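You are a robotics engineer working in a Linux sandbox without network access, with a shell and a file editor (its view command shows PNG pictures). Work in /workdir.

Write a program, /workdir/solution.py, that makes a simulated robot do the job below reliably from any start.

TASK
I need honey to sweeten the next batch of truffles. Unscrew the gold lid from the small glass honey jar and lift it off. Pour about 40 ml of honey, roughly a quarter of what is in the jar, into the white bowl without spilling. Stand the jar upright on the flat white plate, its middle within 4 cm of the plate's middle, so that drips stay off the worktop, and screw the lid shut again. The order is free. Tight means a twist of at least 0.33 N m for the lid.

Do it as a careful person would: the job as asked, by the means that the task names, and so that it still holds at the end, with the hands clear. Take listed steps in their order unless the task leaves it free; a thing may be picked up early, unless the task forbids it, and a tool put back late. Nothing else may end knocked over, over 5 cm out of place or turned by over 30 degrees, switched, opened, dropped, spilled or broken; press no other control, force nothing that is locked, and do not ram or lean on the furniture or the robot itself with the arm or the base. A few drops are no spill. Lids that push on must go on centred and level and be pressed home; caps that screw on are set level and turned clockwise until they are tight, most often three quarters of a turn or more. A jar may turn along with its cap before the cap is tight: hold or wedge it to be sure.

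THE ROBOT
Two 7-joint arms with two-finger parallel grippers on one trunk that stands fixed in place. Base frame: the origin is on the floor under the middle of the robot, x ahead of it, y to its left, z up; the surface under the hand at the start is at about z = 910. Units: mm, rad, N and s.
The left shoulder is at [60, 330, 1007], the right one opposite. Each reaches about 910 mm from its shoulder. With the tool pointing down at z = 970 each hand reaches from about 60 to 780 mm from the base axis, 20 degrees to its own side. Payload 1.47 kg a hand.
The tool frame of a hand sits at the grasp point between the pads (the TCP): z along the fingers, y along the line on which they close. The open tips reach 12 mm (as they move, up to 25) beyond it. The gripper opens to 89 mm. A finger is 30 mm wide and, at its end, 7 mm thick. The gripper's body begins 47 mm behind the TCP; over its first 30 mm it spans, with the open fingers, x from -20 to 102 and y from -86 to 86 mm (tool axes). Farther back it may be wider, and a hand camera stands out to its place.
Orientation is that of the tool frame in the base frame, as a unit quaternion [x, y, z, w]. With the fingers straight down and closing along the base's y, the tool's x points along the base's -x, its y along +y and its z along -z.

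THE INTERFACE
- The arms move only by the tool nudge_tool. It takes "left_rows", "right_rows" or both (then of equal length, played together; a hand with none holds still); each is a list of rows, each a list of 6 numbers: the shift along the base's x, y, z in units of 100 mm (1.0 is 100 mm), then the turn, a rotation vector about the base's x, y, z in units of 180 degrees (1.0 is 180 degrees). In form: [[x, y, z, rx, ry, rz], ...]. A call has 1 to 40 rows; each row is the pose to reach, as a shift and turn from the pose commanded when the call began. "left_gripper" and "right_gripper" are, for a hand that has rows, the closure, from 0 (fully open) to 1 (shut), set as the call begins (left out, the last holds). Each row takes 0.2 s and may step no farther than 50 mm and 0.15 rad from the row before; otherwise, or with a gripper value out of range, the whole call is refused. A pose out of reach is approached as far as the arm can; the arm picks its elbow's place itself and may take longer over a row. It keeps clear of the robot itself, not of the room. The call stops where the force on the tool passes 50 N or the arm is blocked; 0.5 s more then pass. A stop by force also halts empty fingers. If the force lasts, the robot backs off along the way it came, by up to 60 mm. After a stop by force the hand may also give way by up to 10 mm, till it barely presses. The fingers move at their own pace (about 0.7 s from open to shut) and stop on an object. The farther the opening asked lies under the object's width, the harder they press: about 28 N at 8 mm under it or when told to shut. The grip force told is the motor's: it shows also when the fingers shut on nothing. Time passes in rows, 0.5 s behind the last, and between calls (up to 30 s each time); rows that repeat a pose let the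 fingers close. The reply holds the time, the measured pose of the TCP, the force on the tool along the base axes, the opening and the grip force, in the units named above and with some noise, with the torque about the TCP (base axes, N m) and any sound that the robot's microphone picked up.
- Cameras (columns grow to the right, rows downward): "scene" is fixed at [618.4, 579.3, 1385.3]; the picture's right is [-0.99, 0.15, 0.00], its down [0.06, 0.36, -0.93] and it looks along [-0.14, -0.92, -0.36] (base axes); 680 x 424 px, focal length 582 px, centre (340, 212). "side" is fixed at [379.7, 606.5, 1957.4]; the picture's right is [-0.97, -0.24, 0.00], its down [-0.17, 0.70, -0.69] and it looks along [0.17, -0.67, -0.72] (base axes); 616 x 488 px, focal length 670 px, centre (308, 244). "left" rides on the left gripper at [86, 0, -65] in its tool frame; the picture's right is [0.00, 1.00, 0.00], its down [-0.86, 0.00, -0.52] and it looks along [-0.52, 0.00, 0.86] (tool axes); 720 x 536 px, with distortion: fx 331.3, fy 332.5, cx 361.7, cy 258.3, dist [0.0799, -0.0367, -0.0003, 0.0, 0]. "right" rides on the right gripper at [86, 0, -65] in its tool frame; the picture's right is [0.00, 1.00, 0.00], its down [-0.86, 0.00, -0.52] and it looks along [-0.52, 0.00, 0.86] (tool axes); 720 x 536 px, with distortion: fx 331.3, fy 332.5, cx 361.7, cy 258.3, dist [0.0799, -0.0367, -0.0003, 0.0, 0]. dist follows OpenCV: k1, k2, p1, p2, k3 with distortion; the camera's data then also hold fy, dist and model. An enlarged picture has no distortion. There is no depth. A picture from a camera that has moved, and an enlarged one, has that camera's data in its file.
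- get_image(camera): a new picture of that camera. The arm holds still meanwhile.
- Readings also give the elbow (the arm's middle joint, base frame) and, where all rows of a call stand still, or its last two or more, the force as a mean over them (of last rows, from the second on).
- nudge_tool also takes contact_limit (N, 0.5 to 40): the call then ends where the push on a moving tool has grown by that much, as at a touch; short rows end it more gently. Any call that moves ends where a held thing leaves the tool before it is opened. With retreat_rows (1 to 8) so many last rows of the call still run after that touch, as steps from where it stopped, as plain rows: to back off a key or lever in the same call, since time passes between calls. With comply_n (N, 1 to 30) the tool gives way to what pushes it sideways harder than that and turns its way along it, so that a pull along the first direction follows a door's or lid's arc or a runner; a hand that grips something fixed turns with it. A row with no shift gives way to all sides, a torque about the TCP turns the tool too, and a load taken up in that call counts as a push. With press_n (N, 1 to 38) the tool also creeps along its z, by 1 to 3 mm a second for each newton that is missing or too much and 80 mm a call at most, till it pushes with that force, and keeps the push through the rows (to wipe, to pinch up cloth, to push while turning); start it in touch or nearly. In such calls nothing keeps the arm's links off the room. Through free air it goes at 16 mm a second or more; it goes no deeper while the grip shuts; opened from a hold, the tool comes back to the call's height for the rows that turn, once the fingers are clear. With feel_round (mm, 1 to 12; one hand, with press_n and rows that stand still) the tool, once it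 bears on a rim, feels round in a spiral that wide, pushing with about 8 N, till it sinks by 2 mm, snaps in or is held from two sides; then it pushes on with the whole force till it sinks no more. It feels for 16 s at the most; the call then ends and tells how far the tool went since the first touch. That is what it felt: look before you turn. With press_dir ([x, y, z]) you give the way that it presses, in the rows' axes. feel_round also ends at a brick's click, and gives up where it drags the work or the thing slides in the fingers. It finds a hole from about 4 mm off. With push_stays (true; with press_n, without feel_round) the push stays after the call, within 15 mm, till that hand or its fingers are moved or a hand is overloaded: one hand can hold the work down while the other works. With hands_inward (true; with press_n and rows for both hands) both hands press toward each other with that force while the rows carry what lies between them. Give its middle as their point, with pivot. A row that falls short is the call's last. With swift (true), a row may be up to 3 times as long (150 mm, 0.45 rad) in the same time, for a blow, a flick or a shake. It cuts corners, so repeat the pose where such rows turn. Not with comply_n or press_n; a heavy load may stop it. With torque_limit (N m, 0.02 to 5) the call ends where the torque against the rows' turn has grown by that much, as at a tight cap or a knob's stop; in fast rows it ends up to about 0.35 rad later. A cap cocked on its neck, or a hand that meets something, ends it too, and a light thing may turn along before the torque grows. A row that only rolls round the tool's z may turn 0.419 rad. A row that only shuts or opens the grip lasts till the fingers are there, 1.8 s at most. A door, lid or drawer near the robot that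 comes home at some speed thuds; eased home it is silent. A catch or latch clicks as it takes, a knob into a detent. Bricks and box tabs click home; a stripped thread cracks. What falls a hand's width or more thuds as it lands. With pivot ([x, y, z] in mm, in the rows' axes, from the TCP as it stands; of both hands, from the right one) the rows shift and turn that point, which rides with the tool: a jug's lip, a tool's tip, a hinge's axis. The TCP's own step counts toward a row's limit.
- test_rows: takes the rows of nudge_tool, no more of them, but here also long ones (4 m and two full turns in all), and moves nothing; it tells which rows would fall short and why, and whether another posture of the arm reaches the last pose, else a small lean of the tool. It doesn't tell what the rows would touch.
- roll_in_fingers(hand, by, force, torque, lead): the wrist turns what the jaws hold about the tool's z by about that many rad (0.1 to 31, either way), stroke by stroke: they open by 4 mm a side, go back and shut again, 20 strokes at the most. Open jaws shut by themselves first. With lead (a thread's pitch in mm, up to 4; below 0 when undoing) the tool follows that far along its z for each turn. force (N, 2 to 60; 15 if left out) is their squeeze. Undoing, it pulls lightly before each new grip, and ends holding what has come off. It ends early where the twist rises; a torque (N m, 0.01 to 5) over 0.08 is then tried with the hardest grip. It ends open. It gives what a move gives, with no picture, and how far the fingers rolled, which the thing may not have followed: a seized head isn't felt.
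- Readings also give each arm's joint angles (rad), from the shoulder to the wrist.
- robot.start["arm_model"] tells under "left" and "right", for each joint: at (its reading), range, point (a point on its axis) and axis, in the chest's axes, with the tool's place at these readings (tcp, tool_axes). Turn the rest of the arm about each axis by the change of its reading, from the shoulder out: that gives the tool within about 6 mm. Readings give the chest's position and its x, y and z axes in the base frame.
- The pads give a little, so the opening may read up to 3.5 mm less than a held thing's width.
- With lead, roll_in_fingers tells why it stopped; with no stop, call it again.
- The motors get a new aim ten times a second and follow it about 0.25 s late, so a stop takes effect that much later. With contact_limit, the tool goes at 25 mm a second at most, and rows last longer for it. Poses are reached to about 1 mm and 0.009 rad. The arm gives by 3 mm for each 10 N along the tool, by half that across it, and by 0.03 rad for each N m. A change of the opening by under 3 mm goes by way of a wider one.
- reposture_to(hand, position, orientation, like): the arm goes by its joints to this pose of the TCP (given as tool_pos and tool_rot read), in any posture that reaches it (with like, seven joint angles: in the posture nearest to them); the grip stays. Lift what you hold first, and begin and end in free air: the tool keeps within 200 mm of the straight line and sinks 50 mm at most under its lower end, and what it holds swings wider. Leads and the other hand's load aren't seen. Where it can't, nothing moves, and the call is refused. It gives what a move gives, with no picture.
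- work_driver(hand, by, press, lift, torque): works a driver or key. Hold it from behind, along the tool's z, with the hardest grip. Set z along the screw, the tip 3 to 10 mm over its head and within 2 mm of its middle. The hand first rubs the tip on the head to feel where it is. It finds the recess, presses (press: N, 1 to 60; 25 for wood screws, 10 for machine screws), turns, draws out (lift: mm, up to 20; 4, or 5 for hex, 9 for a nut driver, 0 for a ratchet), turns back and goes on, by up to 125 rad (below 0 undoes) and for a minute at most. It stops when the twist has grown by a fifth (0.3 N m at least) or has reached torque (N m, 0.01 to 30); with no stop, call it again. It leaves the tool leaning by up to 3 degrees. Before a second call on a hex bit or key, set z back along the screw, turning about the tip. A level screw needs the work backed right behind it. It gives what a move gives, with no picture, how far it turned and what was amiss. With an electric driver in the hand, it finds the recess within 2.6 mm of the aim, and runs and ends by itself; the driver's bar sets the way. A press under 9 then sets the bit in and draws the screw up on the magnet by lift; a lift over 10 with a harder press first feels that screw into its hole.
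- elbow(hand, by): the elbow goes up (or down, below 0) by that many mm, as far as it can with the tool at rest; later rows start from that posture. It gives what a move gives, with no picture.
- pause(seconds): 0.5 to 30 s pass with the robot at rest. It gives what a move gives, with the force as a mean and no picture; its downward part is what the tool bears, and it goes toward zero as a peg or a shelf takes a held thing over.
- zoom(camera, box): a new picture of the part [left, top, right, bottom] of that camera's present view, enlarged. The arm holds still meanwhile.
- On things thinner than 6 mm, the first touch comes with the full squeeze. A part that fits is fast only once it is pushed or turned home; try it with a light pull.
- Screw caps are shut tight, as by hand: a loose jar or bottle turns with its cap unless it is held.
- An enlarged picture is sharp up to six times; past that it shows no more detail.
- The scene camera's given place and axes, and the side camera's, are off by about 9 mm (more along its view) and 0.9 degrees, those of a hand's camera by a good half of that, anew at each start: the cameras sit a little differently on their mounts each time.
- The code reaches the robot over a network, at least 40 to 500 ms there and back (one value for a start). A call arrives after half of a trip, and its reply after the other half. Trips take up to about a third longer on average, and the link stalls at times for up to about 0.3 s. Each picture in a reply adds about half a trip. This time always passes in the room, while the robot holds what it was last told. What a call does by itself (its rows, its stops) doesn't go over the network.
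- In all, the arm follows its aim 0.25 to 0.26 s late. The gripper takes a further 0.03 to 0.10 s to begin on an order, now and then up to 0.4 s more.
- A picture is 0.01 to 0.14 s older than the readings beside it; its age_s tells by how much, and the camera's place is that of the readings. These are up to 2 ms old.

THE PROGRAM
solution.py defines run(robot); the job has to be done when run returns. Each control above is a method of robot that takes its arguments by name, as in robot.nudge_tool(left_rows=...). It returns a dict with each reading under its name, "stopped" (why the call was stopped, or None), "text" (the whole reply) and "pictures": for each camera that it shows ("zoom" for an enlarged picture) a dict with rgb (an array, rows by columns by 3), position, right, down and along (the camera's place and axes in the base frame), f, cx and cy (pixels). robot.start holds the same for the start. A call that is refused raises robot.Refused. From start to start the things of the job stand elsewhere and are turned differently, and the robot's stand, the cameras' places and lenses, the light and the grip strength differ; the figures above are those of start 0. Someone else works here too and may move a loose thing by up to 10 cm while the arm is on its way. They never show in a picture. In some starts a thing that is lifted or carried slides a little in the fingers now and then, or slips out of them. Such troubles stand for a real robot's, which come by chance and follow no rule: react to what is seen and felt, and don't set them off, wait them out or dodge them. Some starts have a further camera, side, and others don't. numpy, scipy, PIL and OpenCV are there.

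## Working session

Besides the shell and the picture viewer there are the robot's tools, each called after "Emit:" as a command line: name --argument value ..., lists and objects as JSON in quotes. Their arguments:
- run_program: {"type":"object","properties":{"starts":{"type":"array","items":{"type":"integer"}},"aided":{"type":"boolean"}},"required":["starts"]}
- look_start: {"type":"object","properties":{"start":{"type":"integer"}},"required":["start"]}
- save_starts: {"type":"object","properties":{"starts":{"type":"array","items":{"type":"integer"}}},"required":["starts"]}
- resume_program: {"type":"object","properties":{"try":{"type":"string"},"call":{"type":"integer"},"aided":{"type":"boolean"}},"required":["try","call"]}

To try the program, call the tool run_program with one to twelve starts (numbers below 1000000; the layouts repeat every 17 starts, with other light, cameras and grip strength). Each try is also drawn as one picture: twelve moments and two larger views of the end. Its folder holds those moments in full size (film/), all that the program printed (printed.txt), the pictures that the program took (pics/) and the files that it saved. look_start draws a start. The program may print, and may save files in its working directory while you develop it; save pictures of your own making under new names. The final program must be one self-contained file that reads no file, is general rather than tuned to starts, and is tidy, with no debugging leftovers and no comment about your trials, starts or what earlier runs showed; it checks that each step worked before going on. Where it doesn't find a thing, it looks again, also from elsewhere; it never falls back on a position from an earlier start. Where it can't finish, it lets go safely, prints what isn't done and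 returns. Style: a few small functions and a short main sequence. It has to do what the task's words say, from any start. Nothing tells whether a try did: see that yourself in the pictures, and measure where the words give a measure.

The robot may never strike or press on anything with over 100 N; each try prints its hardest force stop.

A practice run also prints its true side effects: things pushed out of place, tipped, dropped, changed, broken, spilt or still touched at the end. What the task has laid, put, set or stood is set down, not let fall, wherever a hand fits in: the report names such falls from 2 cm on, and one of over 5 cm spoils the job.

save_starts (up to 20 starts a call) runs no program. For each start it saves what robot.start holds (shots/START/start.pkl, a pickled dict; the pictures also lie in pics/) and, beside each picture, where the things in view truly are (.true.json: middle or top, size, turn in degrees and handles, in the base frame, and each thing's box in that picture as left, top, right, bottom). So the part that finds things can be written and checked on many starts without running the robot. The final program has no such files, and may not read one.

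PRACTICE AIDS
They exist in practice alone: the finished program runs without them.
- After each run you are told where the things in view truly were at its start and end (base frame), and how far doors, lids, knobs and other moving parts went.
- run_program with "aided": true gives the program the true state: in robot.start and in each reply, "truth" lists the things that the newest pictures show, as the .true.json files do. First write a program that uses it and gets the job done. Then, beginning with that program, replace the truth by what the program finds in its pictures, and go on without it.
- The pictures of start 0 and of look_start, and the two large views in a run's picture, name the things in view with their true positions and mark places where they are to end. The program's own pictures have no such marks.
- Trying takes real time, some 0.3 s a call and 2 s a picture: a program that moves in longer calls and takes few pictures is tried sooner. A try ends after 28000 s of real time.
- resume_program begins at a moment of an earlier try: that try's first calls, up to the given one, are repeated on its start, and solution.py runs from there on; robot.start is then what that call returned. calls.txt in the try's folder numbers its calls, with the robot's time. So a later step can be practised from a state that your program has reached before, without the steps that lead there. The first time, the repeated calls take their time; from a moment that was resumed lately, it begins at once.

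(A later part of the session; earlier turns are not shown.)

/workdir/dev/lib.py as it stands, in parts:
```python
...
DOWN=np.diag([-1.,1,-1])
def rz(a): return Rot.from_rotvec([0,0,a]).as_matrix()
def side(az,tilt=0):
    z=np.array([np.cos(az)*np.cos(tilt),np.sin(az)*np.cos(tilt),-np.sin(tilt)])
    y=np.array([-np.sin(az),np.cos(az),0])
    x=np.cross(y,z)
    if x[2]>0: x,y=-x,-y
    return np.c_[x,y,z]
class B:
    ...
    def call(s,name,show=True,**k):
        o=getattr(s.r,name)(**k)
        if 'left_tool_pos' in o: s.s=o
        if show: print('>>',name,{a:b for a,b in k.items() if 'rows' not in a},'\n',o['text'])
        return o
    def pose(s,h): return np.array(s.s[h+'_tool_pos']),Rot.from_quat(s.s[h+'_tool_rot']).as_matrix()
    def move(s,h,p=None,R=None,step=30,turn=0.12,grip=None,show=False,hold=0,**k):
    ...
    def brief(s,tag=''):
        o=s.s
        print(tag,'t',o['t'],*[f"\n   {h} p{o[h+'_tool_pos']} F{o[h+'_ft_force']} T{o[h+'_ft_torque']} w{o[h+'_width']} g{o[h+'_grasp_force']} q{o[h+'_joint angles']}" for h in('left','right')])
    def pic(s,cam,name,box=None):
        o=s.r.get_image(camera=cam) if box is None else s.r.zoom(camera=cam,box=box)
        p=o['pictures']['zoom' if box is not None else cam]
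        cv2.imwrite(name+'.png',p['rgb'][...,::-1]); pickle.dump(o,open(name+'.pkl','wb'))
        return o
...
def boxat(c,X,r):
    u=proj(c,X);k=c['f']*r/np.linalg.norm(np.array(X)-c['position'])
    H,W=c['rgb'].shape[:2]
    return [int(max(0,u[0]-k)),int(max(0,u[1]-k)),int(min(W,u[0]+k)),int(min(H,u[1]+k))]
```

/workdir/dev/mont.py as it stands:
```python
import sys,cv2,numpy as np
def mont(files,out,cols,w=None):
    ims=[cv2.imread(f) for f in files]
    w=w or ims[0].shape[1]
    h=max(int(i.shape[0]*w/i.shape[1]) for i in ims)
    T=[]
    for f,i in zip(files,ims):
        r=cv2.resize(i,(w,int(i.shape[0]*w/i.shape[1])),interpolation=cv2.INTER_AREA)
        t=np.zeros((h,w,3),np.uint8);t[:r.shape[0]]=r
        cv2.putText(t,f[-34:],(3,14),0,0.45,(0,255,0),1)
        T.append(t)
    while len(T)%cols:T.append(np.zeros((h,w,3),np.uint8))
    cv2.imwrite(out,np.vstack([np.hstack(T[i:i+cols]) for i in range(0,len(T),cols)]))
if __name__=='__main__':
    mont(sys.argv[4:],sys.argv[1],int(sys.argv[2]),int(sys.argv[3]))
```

```bash
cd /workdir; cat > dev/e5.py <<'E'
def f(b,tag,sec=2):
    o=b.call('pause',show=False,seconds=sec)
    print(tag,o['t'],'L',o['left_mean force'],o['left_tool_pos'],o['left_width'],'R',o['right_mean force'],o['right_ft_torque'],o['right_tool_pos'],o['right_width'])
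    return o
def run(robot):
    b=B(robot); st=robot.start
    P,R=b.pose('right')
    bowl=np.array([729,-58,978.])
    sc=b.pic('scene','sc')['pictures']['scene']; sd=b.pic('side','sd')['pictures']['side']
    R0=side(np.radians(50))
    sg=1 if (R0@rz(0.5)@[-1,0,0])[0]>0 else -1
    dirv=R0@rz(sg*np.pi/2)@[-1,0,0]; print(sg,dirv)
    lipT=np.array([-54,0,0])+25*(R0.T@dirv)
    def go(deg,**k):
        R=R0@rz(sg*np.radians(deg)); p=bowl-R@lipT; p[2]=np.interp(deg,[0,30,60],[1114,1105,1080])
        return b.move('right',p,R,**k)
    go(0,step=25); b.brief('at bowl')
    b.pic('scene','before',boxat(sc,bowl+[-20,0,120],90))
    go(30,turn=.1); go(55,turn=.07); f(b,55,2)
    for d in (62,70,78):
        go(d,turn=.04)
        for k in range(2):
            f(b,d,4)
            b.pic('side',f'side{d}_{k}',boxat(sd,bowl+[0,0,-20],100)); b.pic('scene',f'scene{d}_{k}',boxat(sc,bowl+[0,0,50],130))
        b.pic('right',f'rpour{d}')
    go(50,turn=.08); go(0,turn=.12)
    b.pic('scene','after',boxat(sc,bowl+[-20,0,120],90))
    b.move('right',P-[0,150,0],R)
    b.pic('right','rafter')
    Rl=b.pose('left')[1]
    b.move('left',[640,0,1170],rz(-.55)@Rot.from_rotvec([0,-.25,0]).as_matrix()@DOWN)
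    o=b.pic('left','puddle'); b.pic('left','puddlez',boxat(o['pictures']['left'],bowl-[0,0,30],110))
    b.move('left',[491,-21,1235],Rl)
    b.move('right',P,R); b.move('right',P,R)
    b.move('left',[491,-21,1190],Rl,step=15);b.move('left',[491,-21,1184],Rl);b.brief('over')
    for i in range(3):
        o=b.call('roll_in_fingers',hand='left',by=8,force=28,torque=0.6,lead=3)
        print(o['stopped'],o.keys())
        b.pic('scene',f'capped{i}',boxat(sc,P+[0,0,40],70))
        if 'stopped' in o['text']: break
    b.move('left',grip=1); b.move('right',grip=0); b.move('right',P-R[:,2]*90)
    b.pic('right','level1')
    f(b,'left carries',10)
    p,_=b.pose('left')
    b.move('left',[p[0],p[1],1030]); b.move('left',[p[0],p[1],1000],step=4,contact_limit=6); b.brief('down')
    b.move('left',grip=0); b.move('left',grip=1); b.move('left',[p[0],p[1],1040])
    f(b,'weigh',30)
E
cat dev/lib.py dev/e5.py > solution.py
```

```text
(no output)
```

Emit:
resume_program --try "runs/005_start0" --call 16 --aided true

```text
start 0: the program ran to its end; ended at 167 s after 57 calls; force stops 0; side effects: honey jar tipped; spilled 43 ml or g; honey jar/cap is still touched; something was spilt; picture: runs/006_start0/film.png
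truly, at the start (base frame, mm): honey jar middle [549.0, -85.0, 958.0], turned 98.0 degrees; cereal bowl middle [729.0, -58.0, 944.0], turned -101.0 degrees; side plate top [621.0, -382.0, 916.0], turned 32.0 degrees; lid middle [549.0, -85.0, 1002.0], turned 98.0 degrees; food processor dial middle [148.0, -529.0, 981.0], turned to 0.0 degrees (shut 0.0, open 60.0); side plate middle [621.0, -382.0, 920.0], turned 32.0 degrees
truly, at the end (base frame, mm): honey jar middle [377.0, 8.0, 35.0], turned -87.0 degrees; cereal bowl middle [729.0, -58.0, 944.0], turned -101.0 degrees; side plate top [621.0, -382.0, 916.0], turned 32.0 degrees; lid middle [441.0, -154.0, 1139.0], turned -29.0 degrees; side plate middle [621.0, -382.0, 920.0], turned 32.0 degrees; pan support middle [715.0, 302.0, 934.0], turned -90.0 degrees
truly, parts that move: food processor dial turns from 0 (shut) to 60 (open) degrees: 0 at the start, 0 to 0 on the way, 0 at the end; spark button slides from 0 (shut) to 3 (open) mm: -0 at the start, -0 to -0 on the way, -0 at the end; front right hob knob turns from 0 (shut) to 160 (open) degrees: 0 at the start, 0 to 0 on the way, 0 at the end; back right hob knob turns from 0 (shut) to 160 (open) degrees: 0 at the start, 0 to 0 on the way, 0 at the end; back left hob knob turns from 0 (shut) to 160 (open) degrees: 0 at the start, 0 to 0 on the way, 0 at the end
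05] [400.6, 198.7, 1245.8] 58.4 R [0.06, -0.04, -0.04] [0.02, -0.03, 0.0] [685.2, -20.5, 1079.8] 69.2
78 85.7 L [-0.04, -0.02, -0.06] [400.6, 198.7, 1245.8] 58.4 R [-0.01, -0.06, 0.02] [-0.01, 0.02, 0.0] [685.2, -20.5, 1079.8] 69.2
over t 106.4 
   left p[486.9, -19.5, 1192.3] F[25.0, -6.7, 17.3] T[-0.3, -0.07, 0.47] w58.4 g27.3 q[0.918, 0.527, -0.527, 0.691, 0.304, 1.967, 2.831] 
   right p[473.8, -8.9, 1100.9] F[-26.2, 6.1, -14.1] T[-0.01, -2.28, -0.68] w86.5 g27.0 q[0.487, -0.237, -0.117, 2.464, 2.042, 1.009, 0.707]
>> roll_in_fingers {'hand': 'left', 'by': 8, 'force': 28, 'torque': 0.6, 'lead': 3} 
 t: 112.1
left_tool_pos: [467.1, -23.5, 1205.5]
left_tool_rot: [0.651, 0.759, -0.014, -0.007]
left_ft_force: [0.7, 0.7, 0.5]
left_mean force: [-1.54, 1.78, 6.12]
left_ft_torque: [0.0, -0.02, 0.04]
left_width: 72.6
left_grasp_force: 0.0
left_joint angles: [0.873, 0.546, -0.426, 0.586, 0.271, 2.053, 2.349]
left_elbow: [198.3, 195.5, 1232.1]
right_tool_pos: [489.8, -18.7, 1117.4]
right_tool_rot: [-0.405, 0.577, 0.407, 0.58]
right_ft_force: [-0.1, 0.1, -0.5]
right_mean force: [1.49, -1.74, -4.45]
right_ft_torque: [0.0, 0.02, 0.0]
right_width: 0.0
right_grasp_force: 22.6
right_joint angles: [0.476, -0.227, -0.141, 2.416, 1.998, 1.016, 0.815]
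right_elbow: [51.6, -341.4, 1302.9]
chest position: [-0.2, -0.0, 1007.0]
chest axes: [[1.0, 0.0, 0.0], [0.0, 1.0, 0.0], [0.0, 0.0, 1.0]]
heard: thud
fingers rolled: 0.367
strokes: 1
stopped: the grip shut on nothing
the grip shut on nothing dict_keys(['stopped', 'text', 't', 'left_tool_pos', 'left_tool_rot', 'left_ft_force', 'left_mean force', 'left_ft_torque', 'left_width', 'left_grasp_force', 'left_joint angles', 'left_elbow', 'right_tool_pos', 'right_tool_rot', 'right_ft_force', 'right_mean force', 'right_ft_torque', 'right_width', 'right_grasp_force', 'right_joint angles', 'right_elbow', 'chest position', 'chest axes', 'heard', 'fingers rolled', 'strokes', 'truth', 'pictures'])
left carries 127.7 L [0.02, 0.04, -0.05] [467.1, -23.5, 1205.6] 0.0 R [0.05, 0.1, -0.01] [0.0, 0.02, -0.01] [457.4, -104.4, 1112.4] 88.9
down t 131.8 
   left p[465.9, -22.8, 997.8] F[-0.3, 0.3, -0.9] T[0.03, 0.01, 0.01] w0.0 g22.7 q[1.073, 0.243, -0.417, 1.669, 0.129, 1.269, 2.347] 
   right p[457.1, -104.1, 1112.5] F[0.1, -0.2, -0.5] T[0.02, 0.01, 0.02] w88.9 g0.0 q[0.363, -0.414, -0.269, 2.592, 1.777, 1.141, 0.878]
weigh 166.5 L [-0.04, 0.03, 0.0] [467.3, -23.7, 1040.9] 0.0 R [0.01, 0.03, -0.09] [-0.01, 0.01, -0.01] [457.1, -104.1, 1112.5] 88.9
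```

```bash
cd /workdir; R=$(ls -d runs/*|tail -1); echo $R; grep -v -E "chest|elbow|joint ang|tool_rot" $R/printed.txt;  python3 dev/mont.py dev/m.png 4 480 $R/side*_?.png $R/scene*_?.png $R/rpour*.png $R/rafter.png $R/before.png $R/after.png $R/puddlez.png $R/level1.png
```

```text
runs/006_start0
1 [ 0.77 -0.64  0.  ]
at bowl t 43.0 
   left p[400.6, 198.7, 1245.8] F[-0.2, 0.0, 0.5] T[-0.02, 0.01, -0.01] w58.7 g28.1 q[0.915, -0.23, -0.428, 1.431, -0.096, 1.918, 2.728] 
   right p[708.9, -42.6, 1115.7] F[-0.7, 0.6, -0.9] T[-0.04, -0.01, -0.01] w69.2 g27.9 q[0.49, 0.291, -0.234, 1.81, 2.225, 0.805, 0.813]
55 49.9 L [0.0, 0.06, 0.05] [400.6, 198.7, 1245.8] 58.7 R [-0.04, -0.06, -0.14] [-0.02, 0.03, -0.02] [684.1, -20.4, 1084.3] 69.2
62 56.0 L [-0.17, 0.1, -0.11] [400.6, 198.7, 1245.8] 58.7 R [0.08, 0.02, -0.04] [-0.03, 0.0, 0.0] [683.7, -20.3, 1080.4] 69.2
62 61.3 L [-0.12, 0.07, -0.05] [400.6, 198.7, 1245.8] 58.7 R [-0.02, 0.03, -0.06] [0.03, 0.01, 0.02] [683.7, -20.3, 1080.4] 69.2
70 68.3 L [0.0, -0.03, -0.01] [400.6, 198.7, 1245.8] 58.4 R [-0.05, -0.06, -0.03] [0.0, 0.04, 0.02] [683.9, -20.2, 1080.4] 69.2
70 73.5 L [0.03, 0.01, 0.08] [400.6, 198.7, 1245.8] 58.4 R [-0.05, -0.09, 0.04] [-0.01, -0.01, 0.03] [684.0, -20.3, 1080.4] 69.2
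78 80.5 L [0.02, -0.01, -0.05] [400.6, 198.7, 1245.8] 58.4 R [0.06, -0.04, -0.04] [0.02, -0.03, 0.0] [685.2, -20.5, 1079.8] 69.2
78 85.7 L [-0.04, -0.02, -0.06] [400.6, 198.7, 1245.8] 58.4 R [-0.01, -0.06, 0.02] [-0.01, 0.02, 0.0] [685.2, -20.5, 1079.8] 69.2
over t 106.4 
   left p[486.9, -19.5, 1192.3] F[25.0, -6.7, 17.3] T[-0.3, -0.07, 0.47] w58.4 g27.3 q[0.918, 0.527, -0.527, 0.691, 0.304, 1.967, 2.831] 
   right p[473.8, -8.9, 1100.9] F[-26.2, 6.1, -14.1] T[-0.01, -2.28, -0.68] w86.5 g27.0 q[0.487, -0.237, -0.117, 2.464, 2.042, 1.009, 0.707]
>> roll_in_fingers {'hand': 'left', 'by': 8, 'force': 28, 'torque': 0.6, 'lead': 3} 
 t: 112.1
left_tool_pos: [467.1, -23.5, 1205.5]
left_ft_force: [0.7, 0.7, 0.5]
left_mean force: [-1.54, 1.78, 6.12]
left_ft_torque: [0.0, -0.02, 0.04]
left_width: 72.6
left_grasp_force: 0.0
right_tool_pos: [489.8, -18.7, 1117.4]
right_ft_force: [-0.1, 0.1, -0.5]
right_mean force: [1.49, -1.74, -4.45]
right_ft_torque: [0.0, 0.02, 0.0]
right_width: 0.0
right_grasp_force: 22.6
heard: thud
fingers rolled: 0.367
strokes: 1
stopped: the grip shut on nothing
left carries 127.7 L [0.02, 0.04, -0.05] [467.1, -23.5, 1205.6] 0.0 R [0.05, 0.1, -0.01] [0.0, 0.02, -0.01] [457.4, -104.4, 1112.4] 88.9
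down t 131.8 
   left p[465.9, -22.8, 997.8] F[-0.3, 0.3, -0.9] T[0.03, 0.01, 0.01] w0.0 g22.7 q[1.073, 0.243, -0.417, 1.669, 0.129, 1.269, 2.347] 
   right p[457.1, -104.1, 1112.5] F[0.1, -0.2, -0.5] T[0.02, 0.01, 0.02] w88.9 g0.0 q[0.363, -0.414, -0.269, 2.592, 1.777, 1.141, 0.878]
weigh 166.5 L [-0.04, 0.03, 0.0] [467.3, -23.7, 1040.9] 0.0 R [0.01, 0.03, -0.09] [-0.01, 0.01, -0.01] [457.1, -104.1, 1112.5] 88.9
```

View /workdir/dev/m.png

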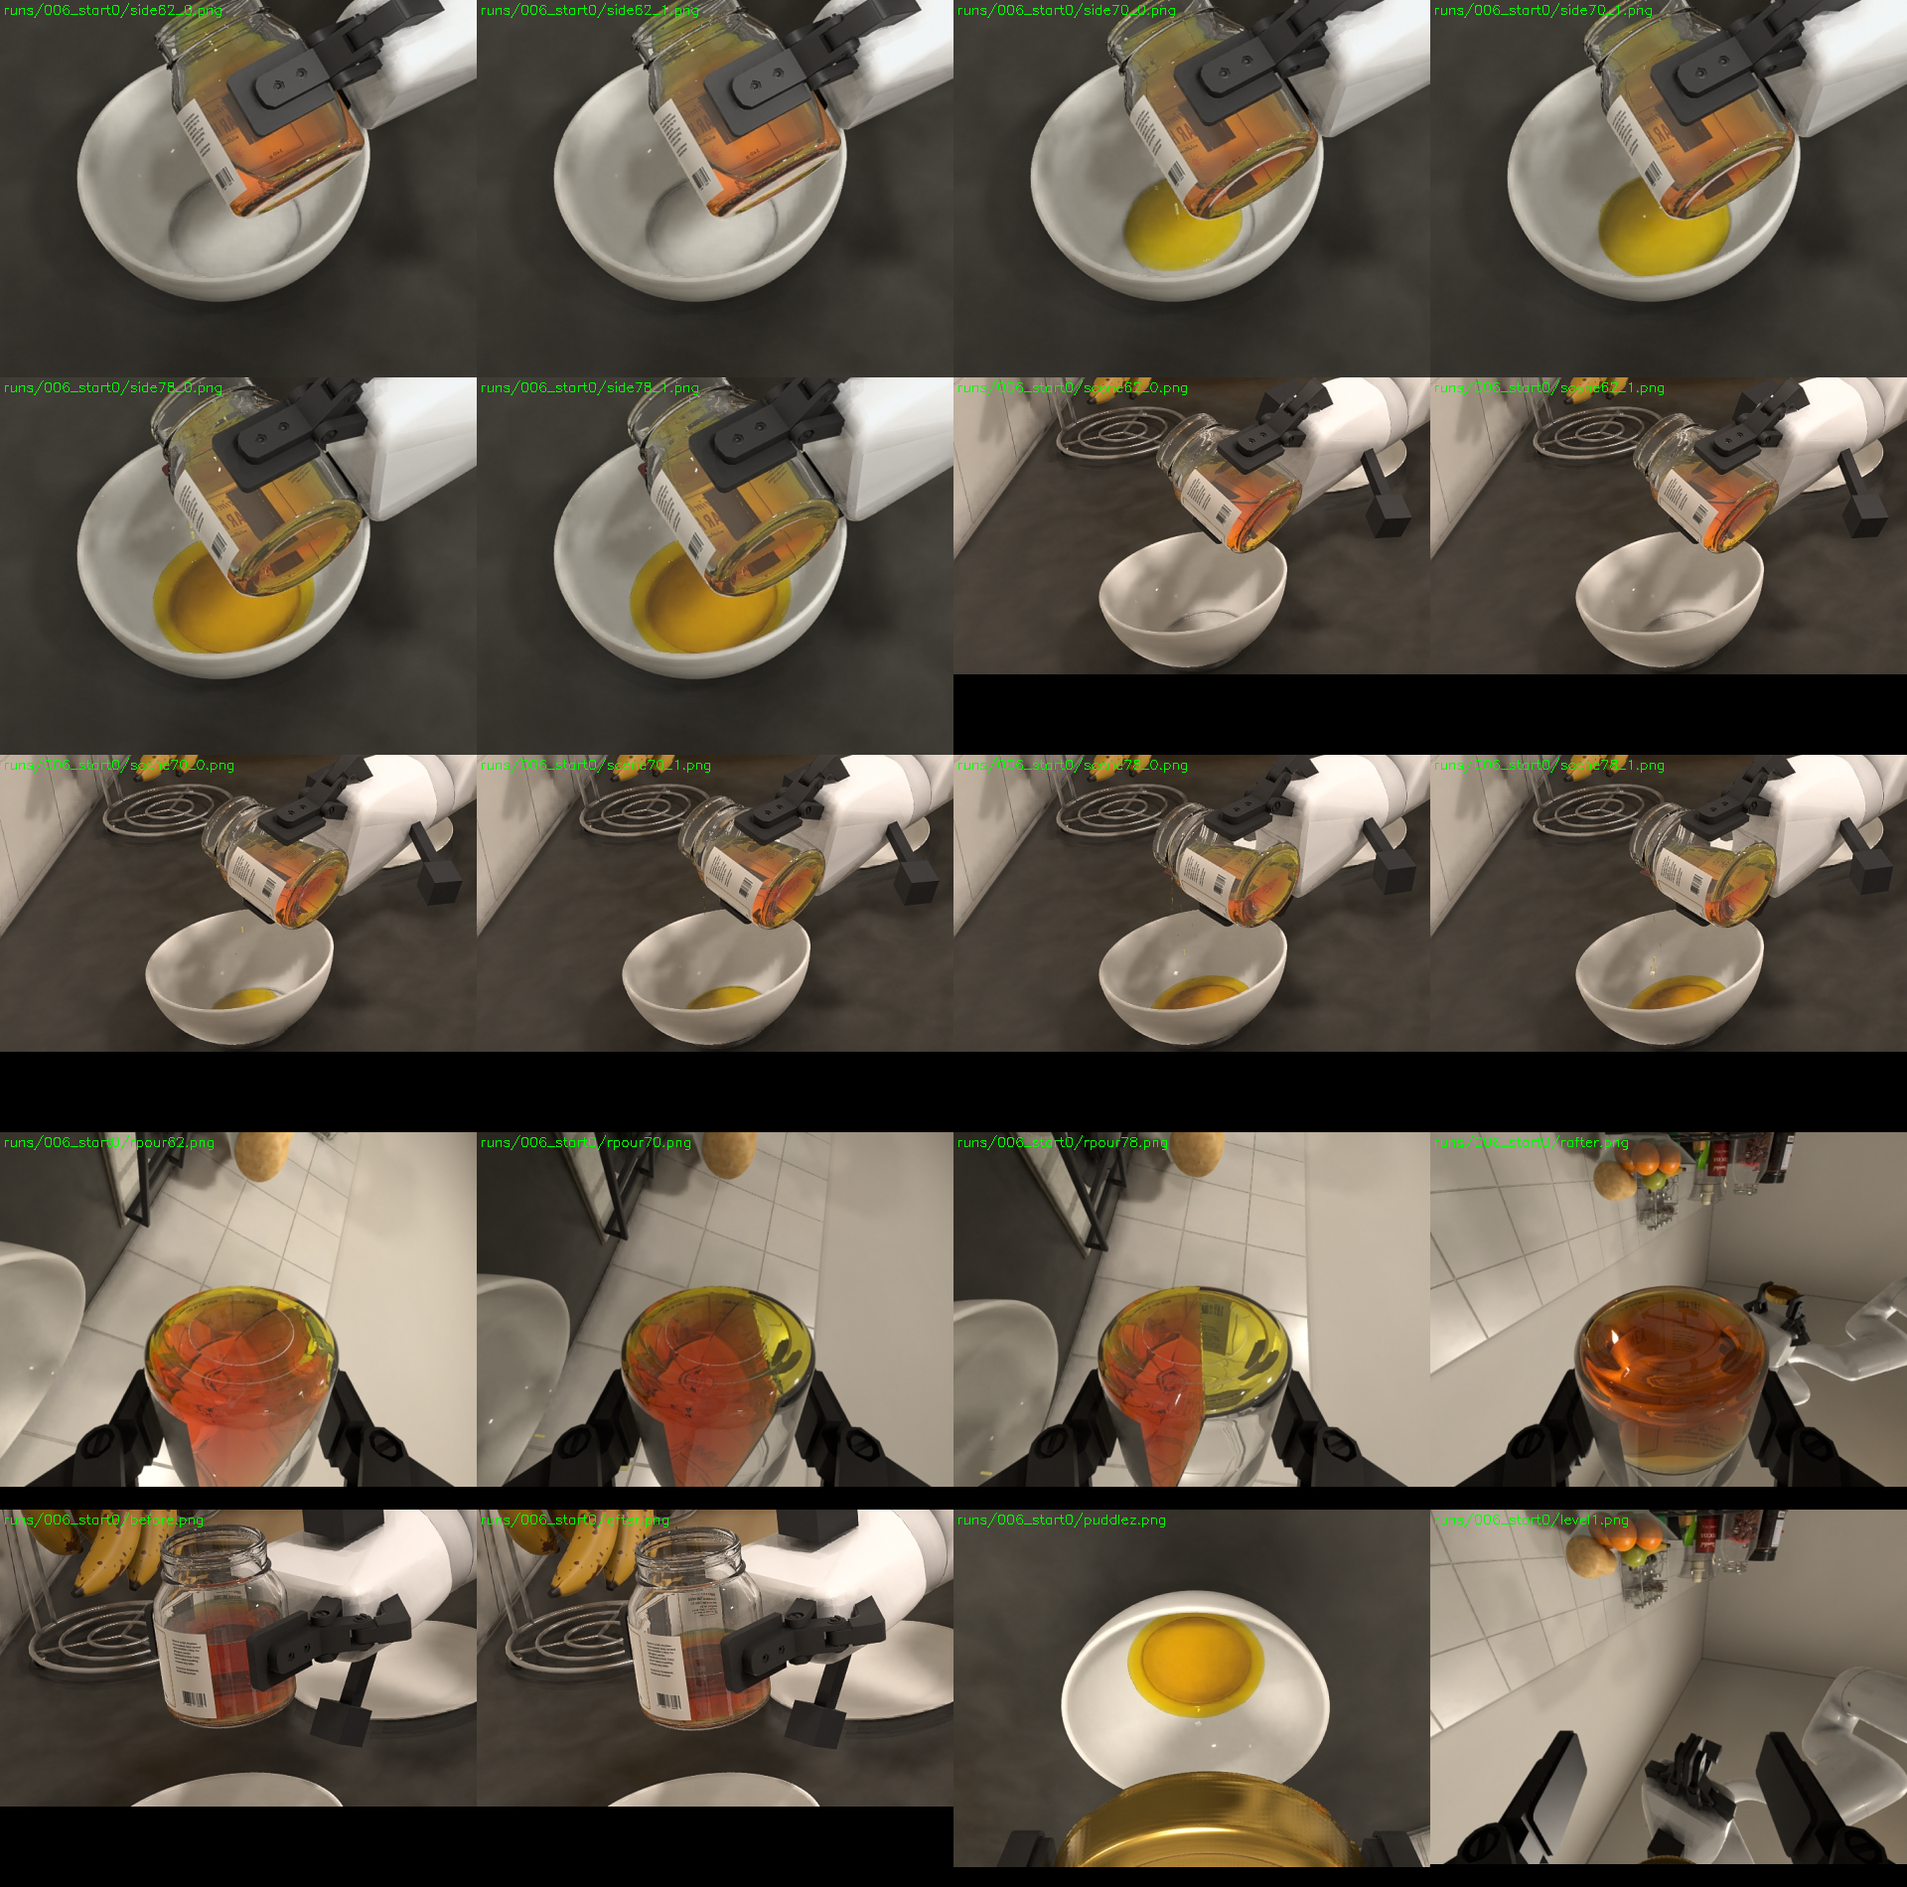

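View /workdir/runs/006_start0/film.png

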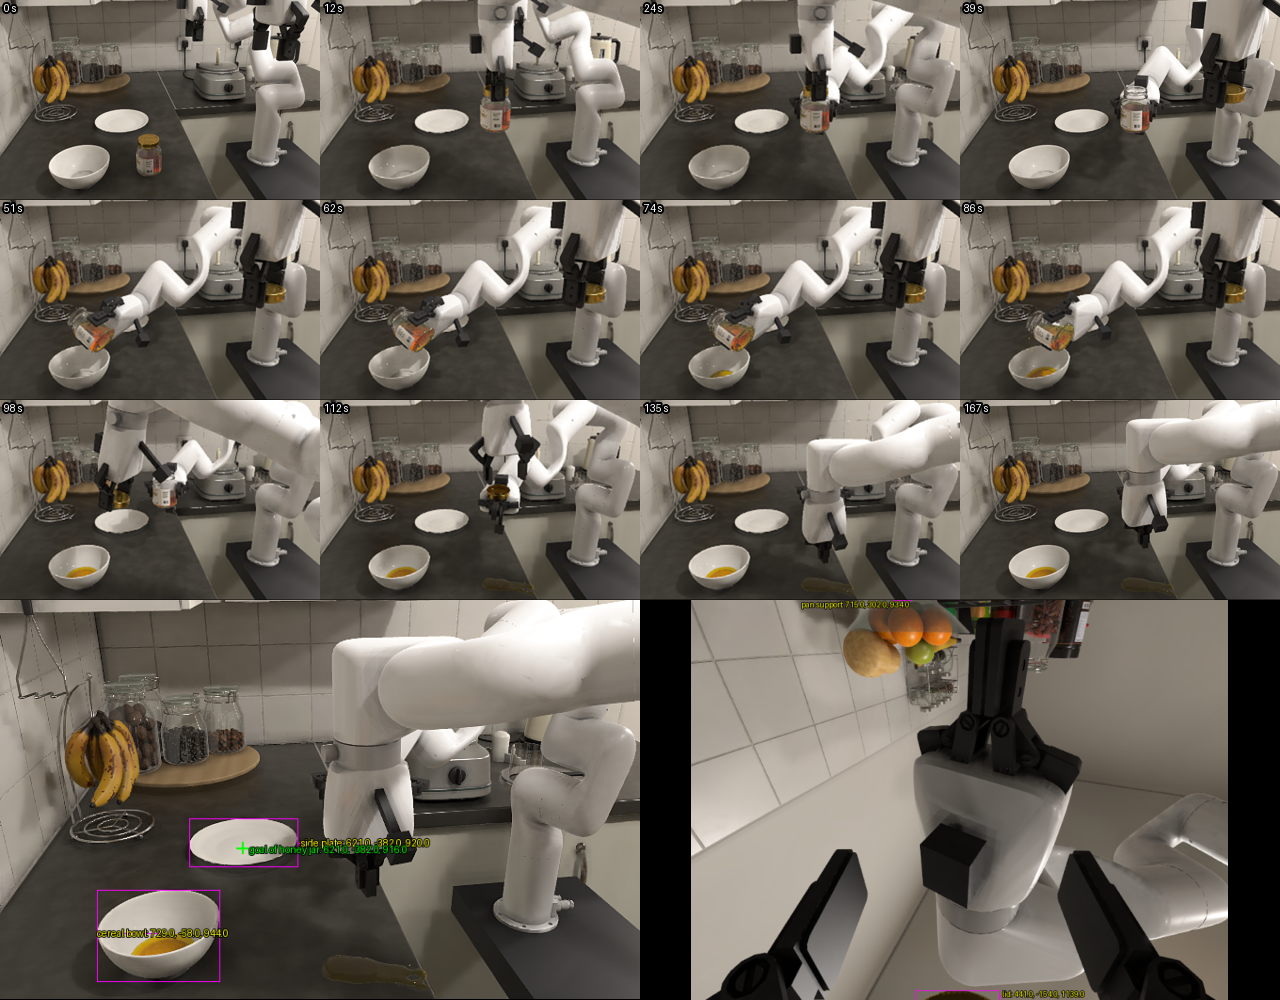

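```bash
cd /workdir; R=runs/006_start0; cat $R/calls.txt | tr '\n' ';'; ls $R/film $R/pics | tr '\n' ' '; python3 -c "
import pickle
for n in ('rafter','puddle'):
    o=pickle.load(open('$R/'+n+'.pkl','rb')); print(o['text']); print(o['truth'])
"
```

```text
1 2.2 s nudge_tool;2 3.9 s nudge_tool;3 5.7 s nudge_tool;4 7.3 s nudge_tool;5 9.0 s nudge_tool;6 11.7 s pause;7 16.3 s reposture_to;8 16.4 s get_image;9 18.6 s nudge_tool;10 20.4 s nudge_tool;11 21.5 s nudge_tool;12 24.2 s pause;13 25.9 s nudge_tool;14 35.9 s roll_in_fingers;15 37.0 s nudge_tool;16 39.2 s nudge_tool;17 39.4 s get_image;18 39.7 s get_image;19 43.0 s nudge_tool;20 43.2 s zoom;21 45.2 s nudge_tool;22 47.2 s nudge_tool;23 49.9 s pause;24 51.4 s nudge_tool;25 56.0 s pause;26 56.2 s zoom;27 56.5 s zoom;28 61.3 s pause;29 61.5 s zoom;30 61.8 s zoom;31 62.0 s get_image;32 63.6 s nudge_tool;33 68.3 s pause;34 68.5 s zoom;35 68.7 s zoom;36 73.5 s pause;37 73.7 s zoom;38 73.9 s zoom;39 74.2 s get_image;40 75.8 s nudge_tool;41 80.5 s pause;42 80.6 s zoom;43 80.9 s zoom;44 85.7 s pause;45 85.8 s zoom;46 86.1 s zoom;47 86.4 s get_image;48 88.6 s nudge_tool;49 91.0 s nudge_tool;50 91.2 s zoom;51 94.5 s nudge_tool;52 94.6 s get_image;53 97.8 s nudge_tool;54 98.0 s get_image;55 98.3 s zoom;56 99.2 s nudge_tool;57 101.2 s nudge_tool;58 102.1 s nudge_tool;59 104.9 s nudge_tool;60 106.4 s nudge_tool;61 112.1 s roll_in_fingers;62 112.3 s zoom;63 113.8 s nudge_tool;64 115.3 s nudge_tool;65 116.8 s nudge_tool;66 116.9 s get_image;67 127.7 s pause;68 129.6 s nudge_tool;69 131.8 s nudge_tool;70 133.3 s nudge_tool;71 134.8 s nudge_tool;72 135.8 s nudge_tool;73 166.5 s pause;runs/006_start0/film: 00_0s.png 01_12s.png 02_24s.png 03_39s.png 04_51s.png 05_62s.png 06_74s.png 07_86s.png 08_98s.png 09_112s.png 10_135s.png 11_167s.png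  runs/006_start0/pics: 023_scene.json 023_scene.png 024_side.json 024_side.png 026_zoom.json 026_zoom.png 034_zoom.json 034_zoom.png 035_zoom.json 035_zoom.png 038_zoom.json 038_zoom.png 039_zoom.json 039_zoom.png 041_right.json 041_right.png 045_zoom.json 045_zoom.png 046_zoom.json 046_zoom.png 049_zoom.json 049_zoom.png 050_zoom.json 050_zoom.png 051_right.json 051_right.png 055_zoom.json 055_zoom.png 056_zoom.json 056_zoom.png 059_zoom.json 059_zoom.png 060_zoom.json 060_zoom.png 061_right.json 061_right.png 065_zoom.json 065_zoom.png 067_right.json 067_right.png 070_left.json 070_left.png 071_zoom.json 071_zoom.png 080_zoom.json 080_zoom.png 084_right.json 084_right.png taken
[{'name': 'honey jar', 'centre': [491.0, -169.0, 1121.0], 'size': [70.0, 70.0, 96.0], 'yaw': 99.0, 'tilt': 0, 'foot_top_z': [1073.0, 1169.0]}, {'name': 'cereal bowl', 'centre': [729.0, -58.0, 944.0], 'size': [150.0, 148.0, 68.0], 'yaw': -101.0, 'tilt': 0, 'foot_top_z': [910.0, 978.0]}, {'name': 'side plate', 'top': [621.0, -382.0, 916.0], 'size': [117.0, 117.0], 'yaw': 32.0}, {'name': 'lid', 'centre': [399.0, 200.0, 1237.0], 'size': [60.0, 59.0, 14.0], 'yaw': 49.0, 'tilt': 0, 'foot_top_z': [1229.0, 1244.0]}, {'name': 'side plate', 'centre': [621.0, -382.0, 920.0], 'size': [200.0, 197.0, 20.0], 'yaw': 32.0, 'tilt': 0, 'foot_top_z': [910.0, 930.0]}, {'name': 'spark button', 'centre': [485.0, 299.0, 920.0], 'handles': [[485.0, 299.0, 925.0]], 'moves': 'slides', 'axis': [0.0, 0.0, -1.0], 'now': -0.0, 'shut_open': [0.0, 3.0]}, {'name': 'front right hob knob', 'centre': [487.0, 363.0, 927.0], 'handles': [[487.0, 363.0, 928.0]], 'moves': 'turns', 'axis': [0.0, 0.0, 1.0], 'pivot': [487.0, 363.0, 917.0], 'now': 0.0, 'shut_open': [0.0, 160.0]}, {'name': 'small burner cap', 'centre': [615.0, 294.0, 938.0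], 'size': [54.0, 54.0, 6.0], 'yaw': -90.0, 'tilt': 0, 'foot_top_z': [935.0, 941.0]}, {'name': 'back right hob knob', 'centre': [487.0, 419.0, 927.0], 'handles': [[487.0, 419.0, 928.0]], 'moves': 'turns', 'axis': [0.0, 0.0, 1.0], 'pivot': [487.0, 419.0, 917.0], 'now': 0.0, 'shut_open': [0.0, 160.0]}, {'name': 'back left hob knob', 'centre': [487.0, 475.0, 927.0], 'handles': [[487.0, 475.0, 928.0]], 'moves': 'turns', 'axis': [0.0, 0.0, 1.0], 'pivot': [487.0, 475.0, 917.0], 'now': 0.0, 'shut_open': [0.0, 160.0]}]
taken
[{'name': 'honey jar', 'centre': [491.0, -169.0, 1121.0], 'size': [70.0, 70.0, 96.0], 'yaw': 99.0, 'tilt': 0, 'foot_top_z': [1073.0, 1169.0]}, {'name': 'cereal bowl', 'centre': [729.0, -58.0, 944.0], 'size': [150.0, 148.0, 68.0], 'yaw': -101.0, 'tilt': 0, 'foot_top_z': [910.0, 978.0]}, {'name': 'side plate', 'top': [621.0, -382.0, 916.0], 'size': [117.0, 117.0], 'yaw': 32.0}, {'name': 'lid', 'centre': [625.0, 13.0, 1168.0], 'size': [60.0, 59.0, 14.0], 'yaw': 67.0, 'tilt': 13, 'foot_top_z': [1154.0, 1183.0]}, {'name': 'side plate', 'centre': [621.0, -382.0, 920.0], 'size': [200.0, 197.0, 20.0], 'yaw': 32.0, 'tilt': 0, 'foot_top_z': [910.0, 930.0]}, {'name': 'pan support', 'centre': [715.0, 302.0, 934.0], 'size': [286.0, 388.0, 34.0], 'yaw': -90.0, 'tilt': 0, 'foot_top_z': [917.0, 951.0]}, {'name': 'large burner cap', 'centre': [815.0, 294.0, 938.0], 'size': [92.0, 92.0, 6.0], 'yaw': -90.0, 'tilt': 0, 'foot_top_z': [935.0, 941.0]}]
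```

```bash
cd /workdir; python3 - <<'E'
import cv2,numpy as np
a=cv2.imread('runs/003_start0/mouth2.png')[230:400,110:340]; a=cv2.resize(a,None,fx=3,fy=3,interpolation=cv2.INTER_CUBIC)
b=cv2.imread('runs/003_start0/mouth.png')[130:330,270:470]; c=cv2.imread('runs/003_start0/mouth2.png')[130:330,270:470]
b=cv2.resize(b,(510,510),interpolation=cv2.INTER_CUBIC);c=cv2.resize(c,(510,510),interpolation=cv2.INTER_CUBIC)
top=np.hstack([a,b,c])
d=cv2.imread('runs/003_start0/lpour78.png');e=cv2.imread('runs/006_start0/rpour78.png')
bot=np.hstack([d,e]); bot=np.pad(bot,((0,0),(0,top.shape[1]-bot.shape[1]),(0,0)))
f=cv2.imread('runs/003_start0/pour69.png');g=cv2.imread('runs/003_start0/pour78.png')
b3=np.hstack([f,g]); b3=np.pad(b3,((0,0),(0,top.shape[1]-b3.shape[1]),(0,0)))
cv2.imwrite('dev/m.png',np.vstack([top,bot,b3]))
E
```

```text
(no output)
```

View /workdir/dev/m.png

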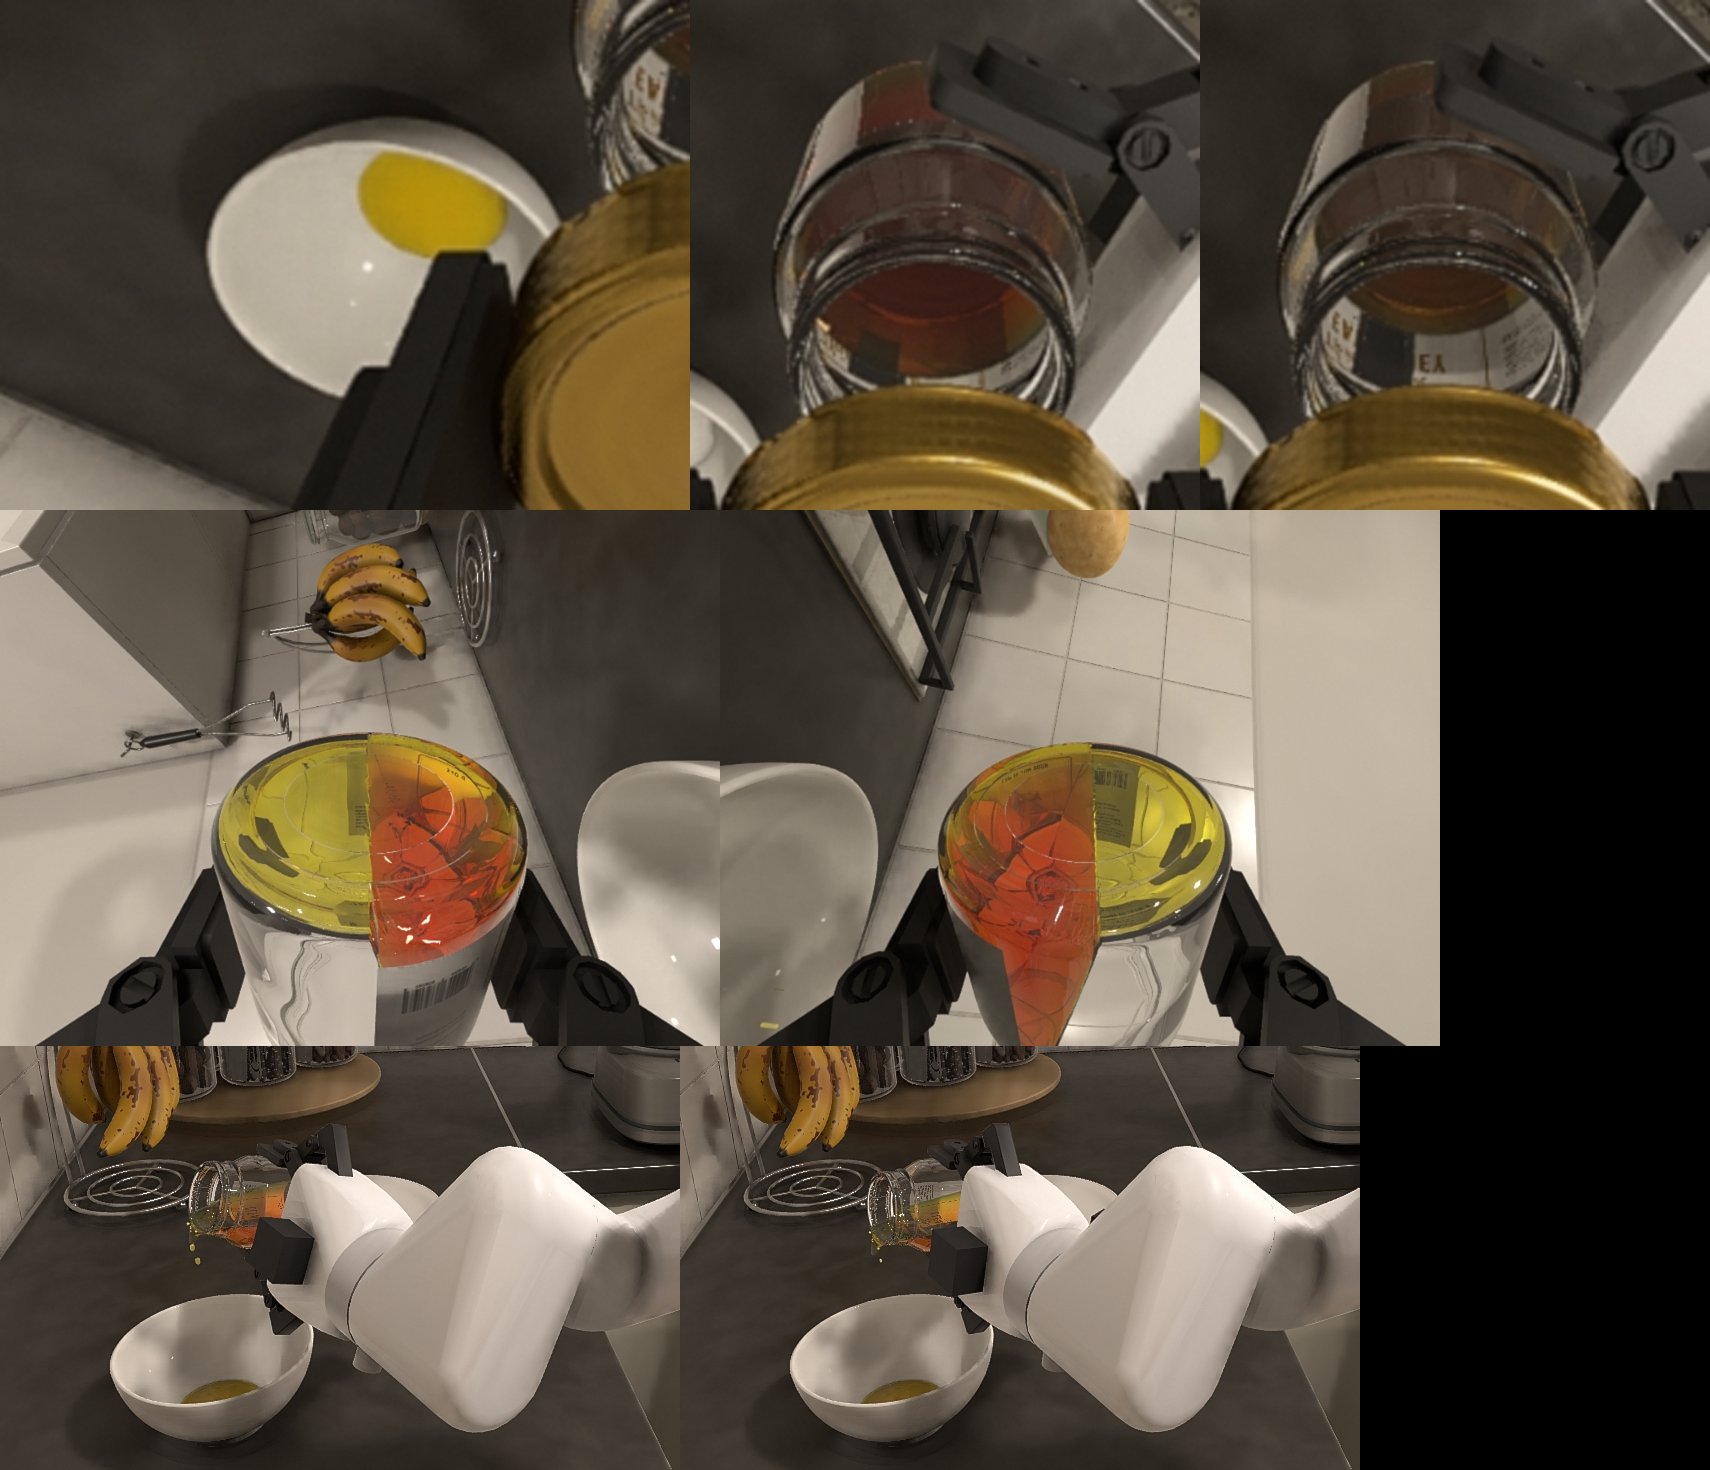

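View /workdir/runs/003_start0/film.png

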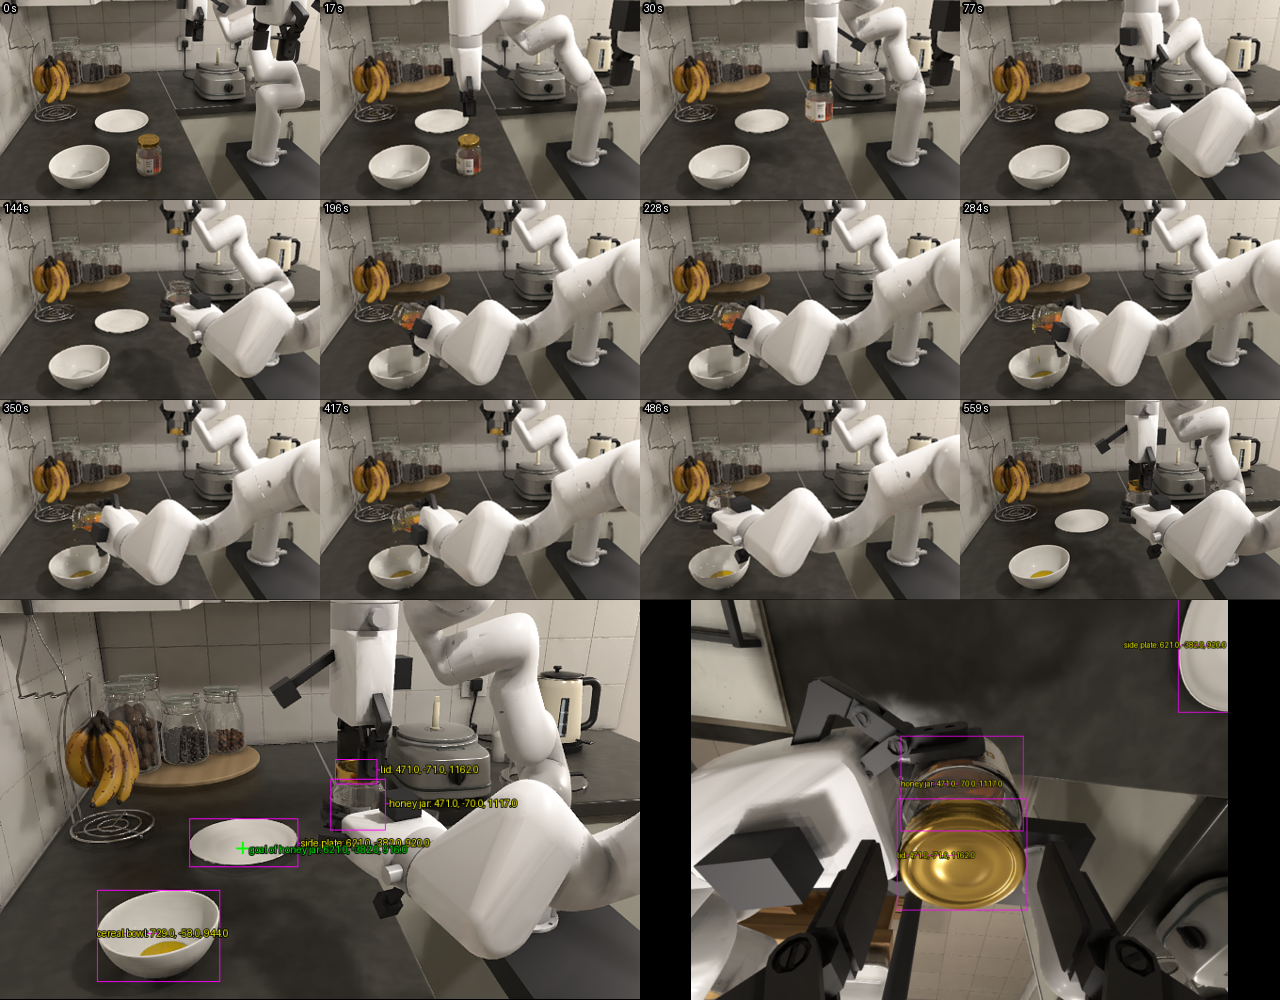

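```bash
cd /workdir; cat > dev/e6.py <<'E'
def tilt(b,h): 
    R=b.pose(h)[1]; return np.degrees(np.arccos(-R[2,0]))
def run(robot):
    b=B(robot); st=robot.start
    b.call('pause',show=False,seconds=.5)
    bowl=np.array(TARGET+[978.])
    R0=side(np.radians(55))
    sg=1
    dirv=R0@rz(sg*np.pi/2)@[-1,0,0]
    lipT=np.array([-54,0,0])+25*(R0.T@dirv)
    def go(deg,**k):
        R=R0@rz(sg*np.radians(deg)); p=bowl-R@lipT; p[2]=np.interp(deg,[0,30,60],[1114,1105,1080])
        return b.move('right',p,R,**k)
    go(0,step=25); go(55,turn=.1); print(b.s['t'],tilt(b,'right'))
    go(DEG,turn=.05); print(b.s['t'],tilt(b,'right'))
    b.call('pause',show=False,seconds=HOLD); print(b.s['t'],tilt(b,'right'),b.s['right_tool_rot'])
    b.pic('right','base')
    go(45,turn=.1); print(b.s['t']); b.call('pause',show=False,seconds=1.5); b.pic('right','base45'); go(0,turn=.12)
E
(cat dev/lib.py; echo "TARGET=[600,-170];DEG=72;HOLD=6"; cat dev/e6.py) > solution.py
```

```text
(no output)
```

Emit:
resume_program --try "runs/005_start0" --call 16

```text
start 0: the program ran to its end; ended at 61 s after 10 calls; force stops 0; side effects: spilled 24 ml or g; honey jar is still touched; honey jar/cap is still touched; something was spilt; picture: runs/007_start0/film.png
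truly, at the start (base frame, mm): honey jar middle [549.0, -85.0, 958.0], turned 98.0 degrees; cereal bowl middle [729.0, -58.0, 944.0], turned -101.0 degrees; side plate top [621.0, -382.0, 916.0], turned 32.0 degrees; lid middle [549.0, -85.0, 1002.0], turned 98.0 degrees; food processor dial middle [148.0, -529.0, 981.0], turned to 0.0 degrees (shut 0.0, open 60.0); side plate middle [621.0, -382.0, 920.0], turned 32.0 degrees
truly, at the end (base frame, mm): honey jar middle [581.0, -156.0, 1123.0], turned 84.0 degrees; cereal bowl middle [729.0, -58.0, 944.0], turned -101.0 degrees; side plate top [621.0, -382.0, 916.0], turned 32.0 degrees; lid middle [399.0, 200.0, 1237.0], turned 49.0 degrees; side plate middle [621.0, -382.0, 920.0], turned 32.0 degrees
truly, parts that move: food processor dial turns from 0 (shut) to 60 (open) degrees: 0 at the start, 0 to 0 on the way, 0 at the end
46.1 54.880476984307975
48.0 71.82508440033567
54.6 71.82508440033567 [0.104, 0.699, 0.632, 0.317]
56.6
```

```bash
cd /workdir; (cat dev/lib.py; echo "TARGET=[600,-170];DEG=70;HOLD=6"; cat dev/e6.py) > solution.py
```

```text
(no output)
```

Emit:
resume_program --try "runs/005_start0" --call 16

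```text
start 0: the program ran to its end; ended at 61 s after 10 calls; force stops 0; side effects: spilled 10 ml or g; honey jar is still touched; honey jar/cap is still touched; something was spilt; picture: runs/008_start0/film.png
truly, at the start (base frame, mm): honey jar middle [549.0, -85.0, 958.0], turned 98.0 degrees; cereal bowl middle [729.0, -58.0, 944.0], turned -101.0 degrees; side plate top [621.0, -382.0, 916.0], turned 32.0 degrees; lid middle [549.0, -85.0, 1002.0], turned 98.0 degrees; food processor dial middle [148.0, -529.0, 981.0], turned to 0.0 degrees (shut 0.0, open 60.0); side plate middle [621.0, -382.0, 920.0], turned 32.0 degrees
truly, at the end (base frame, mm): honey jar middle [580.0, -156.0, 1122.0], turned 84.0 degrees; cereal bowl middle [729.0, -58.0, 944.0], turned -101.0 degrees; side plate top [621.0, -382.0, 916.0], turned 32.0 degrees; lid middle [399.0, 200.0, 1237.0], turned 49.0 degrees; side plate middle [621.0, -382.0, 920.0], turned 32.0 degrees
truly, parts that move: food processor dial turns from 0 (shut) to 60 (open) degrees: 0 at the start, 0 to 0 on the way, 0 at the end
46.1 54.880476984307975
48.0 70.06188662397719
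54.6 70.06188662397719 [0.093, 0.7, 0.628, 0.327]
56.6
```

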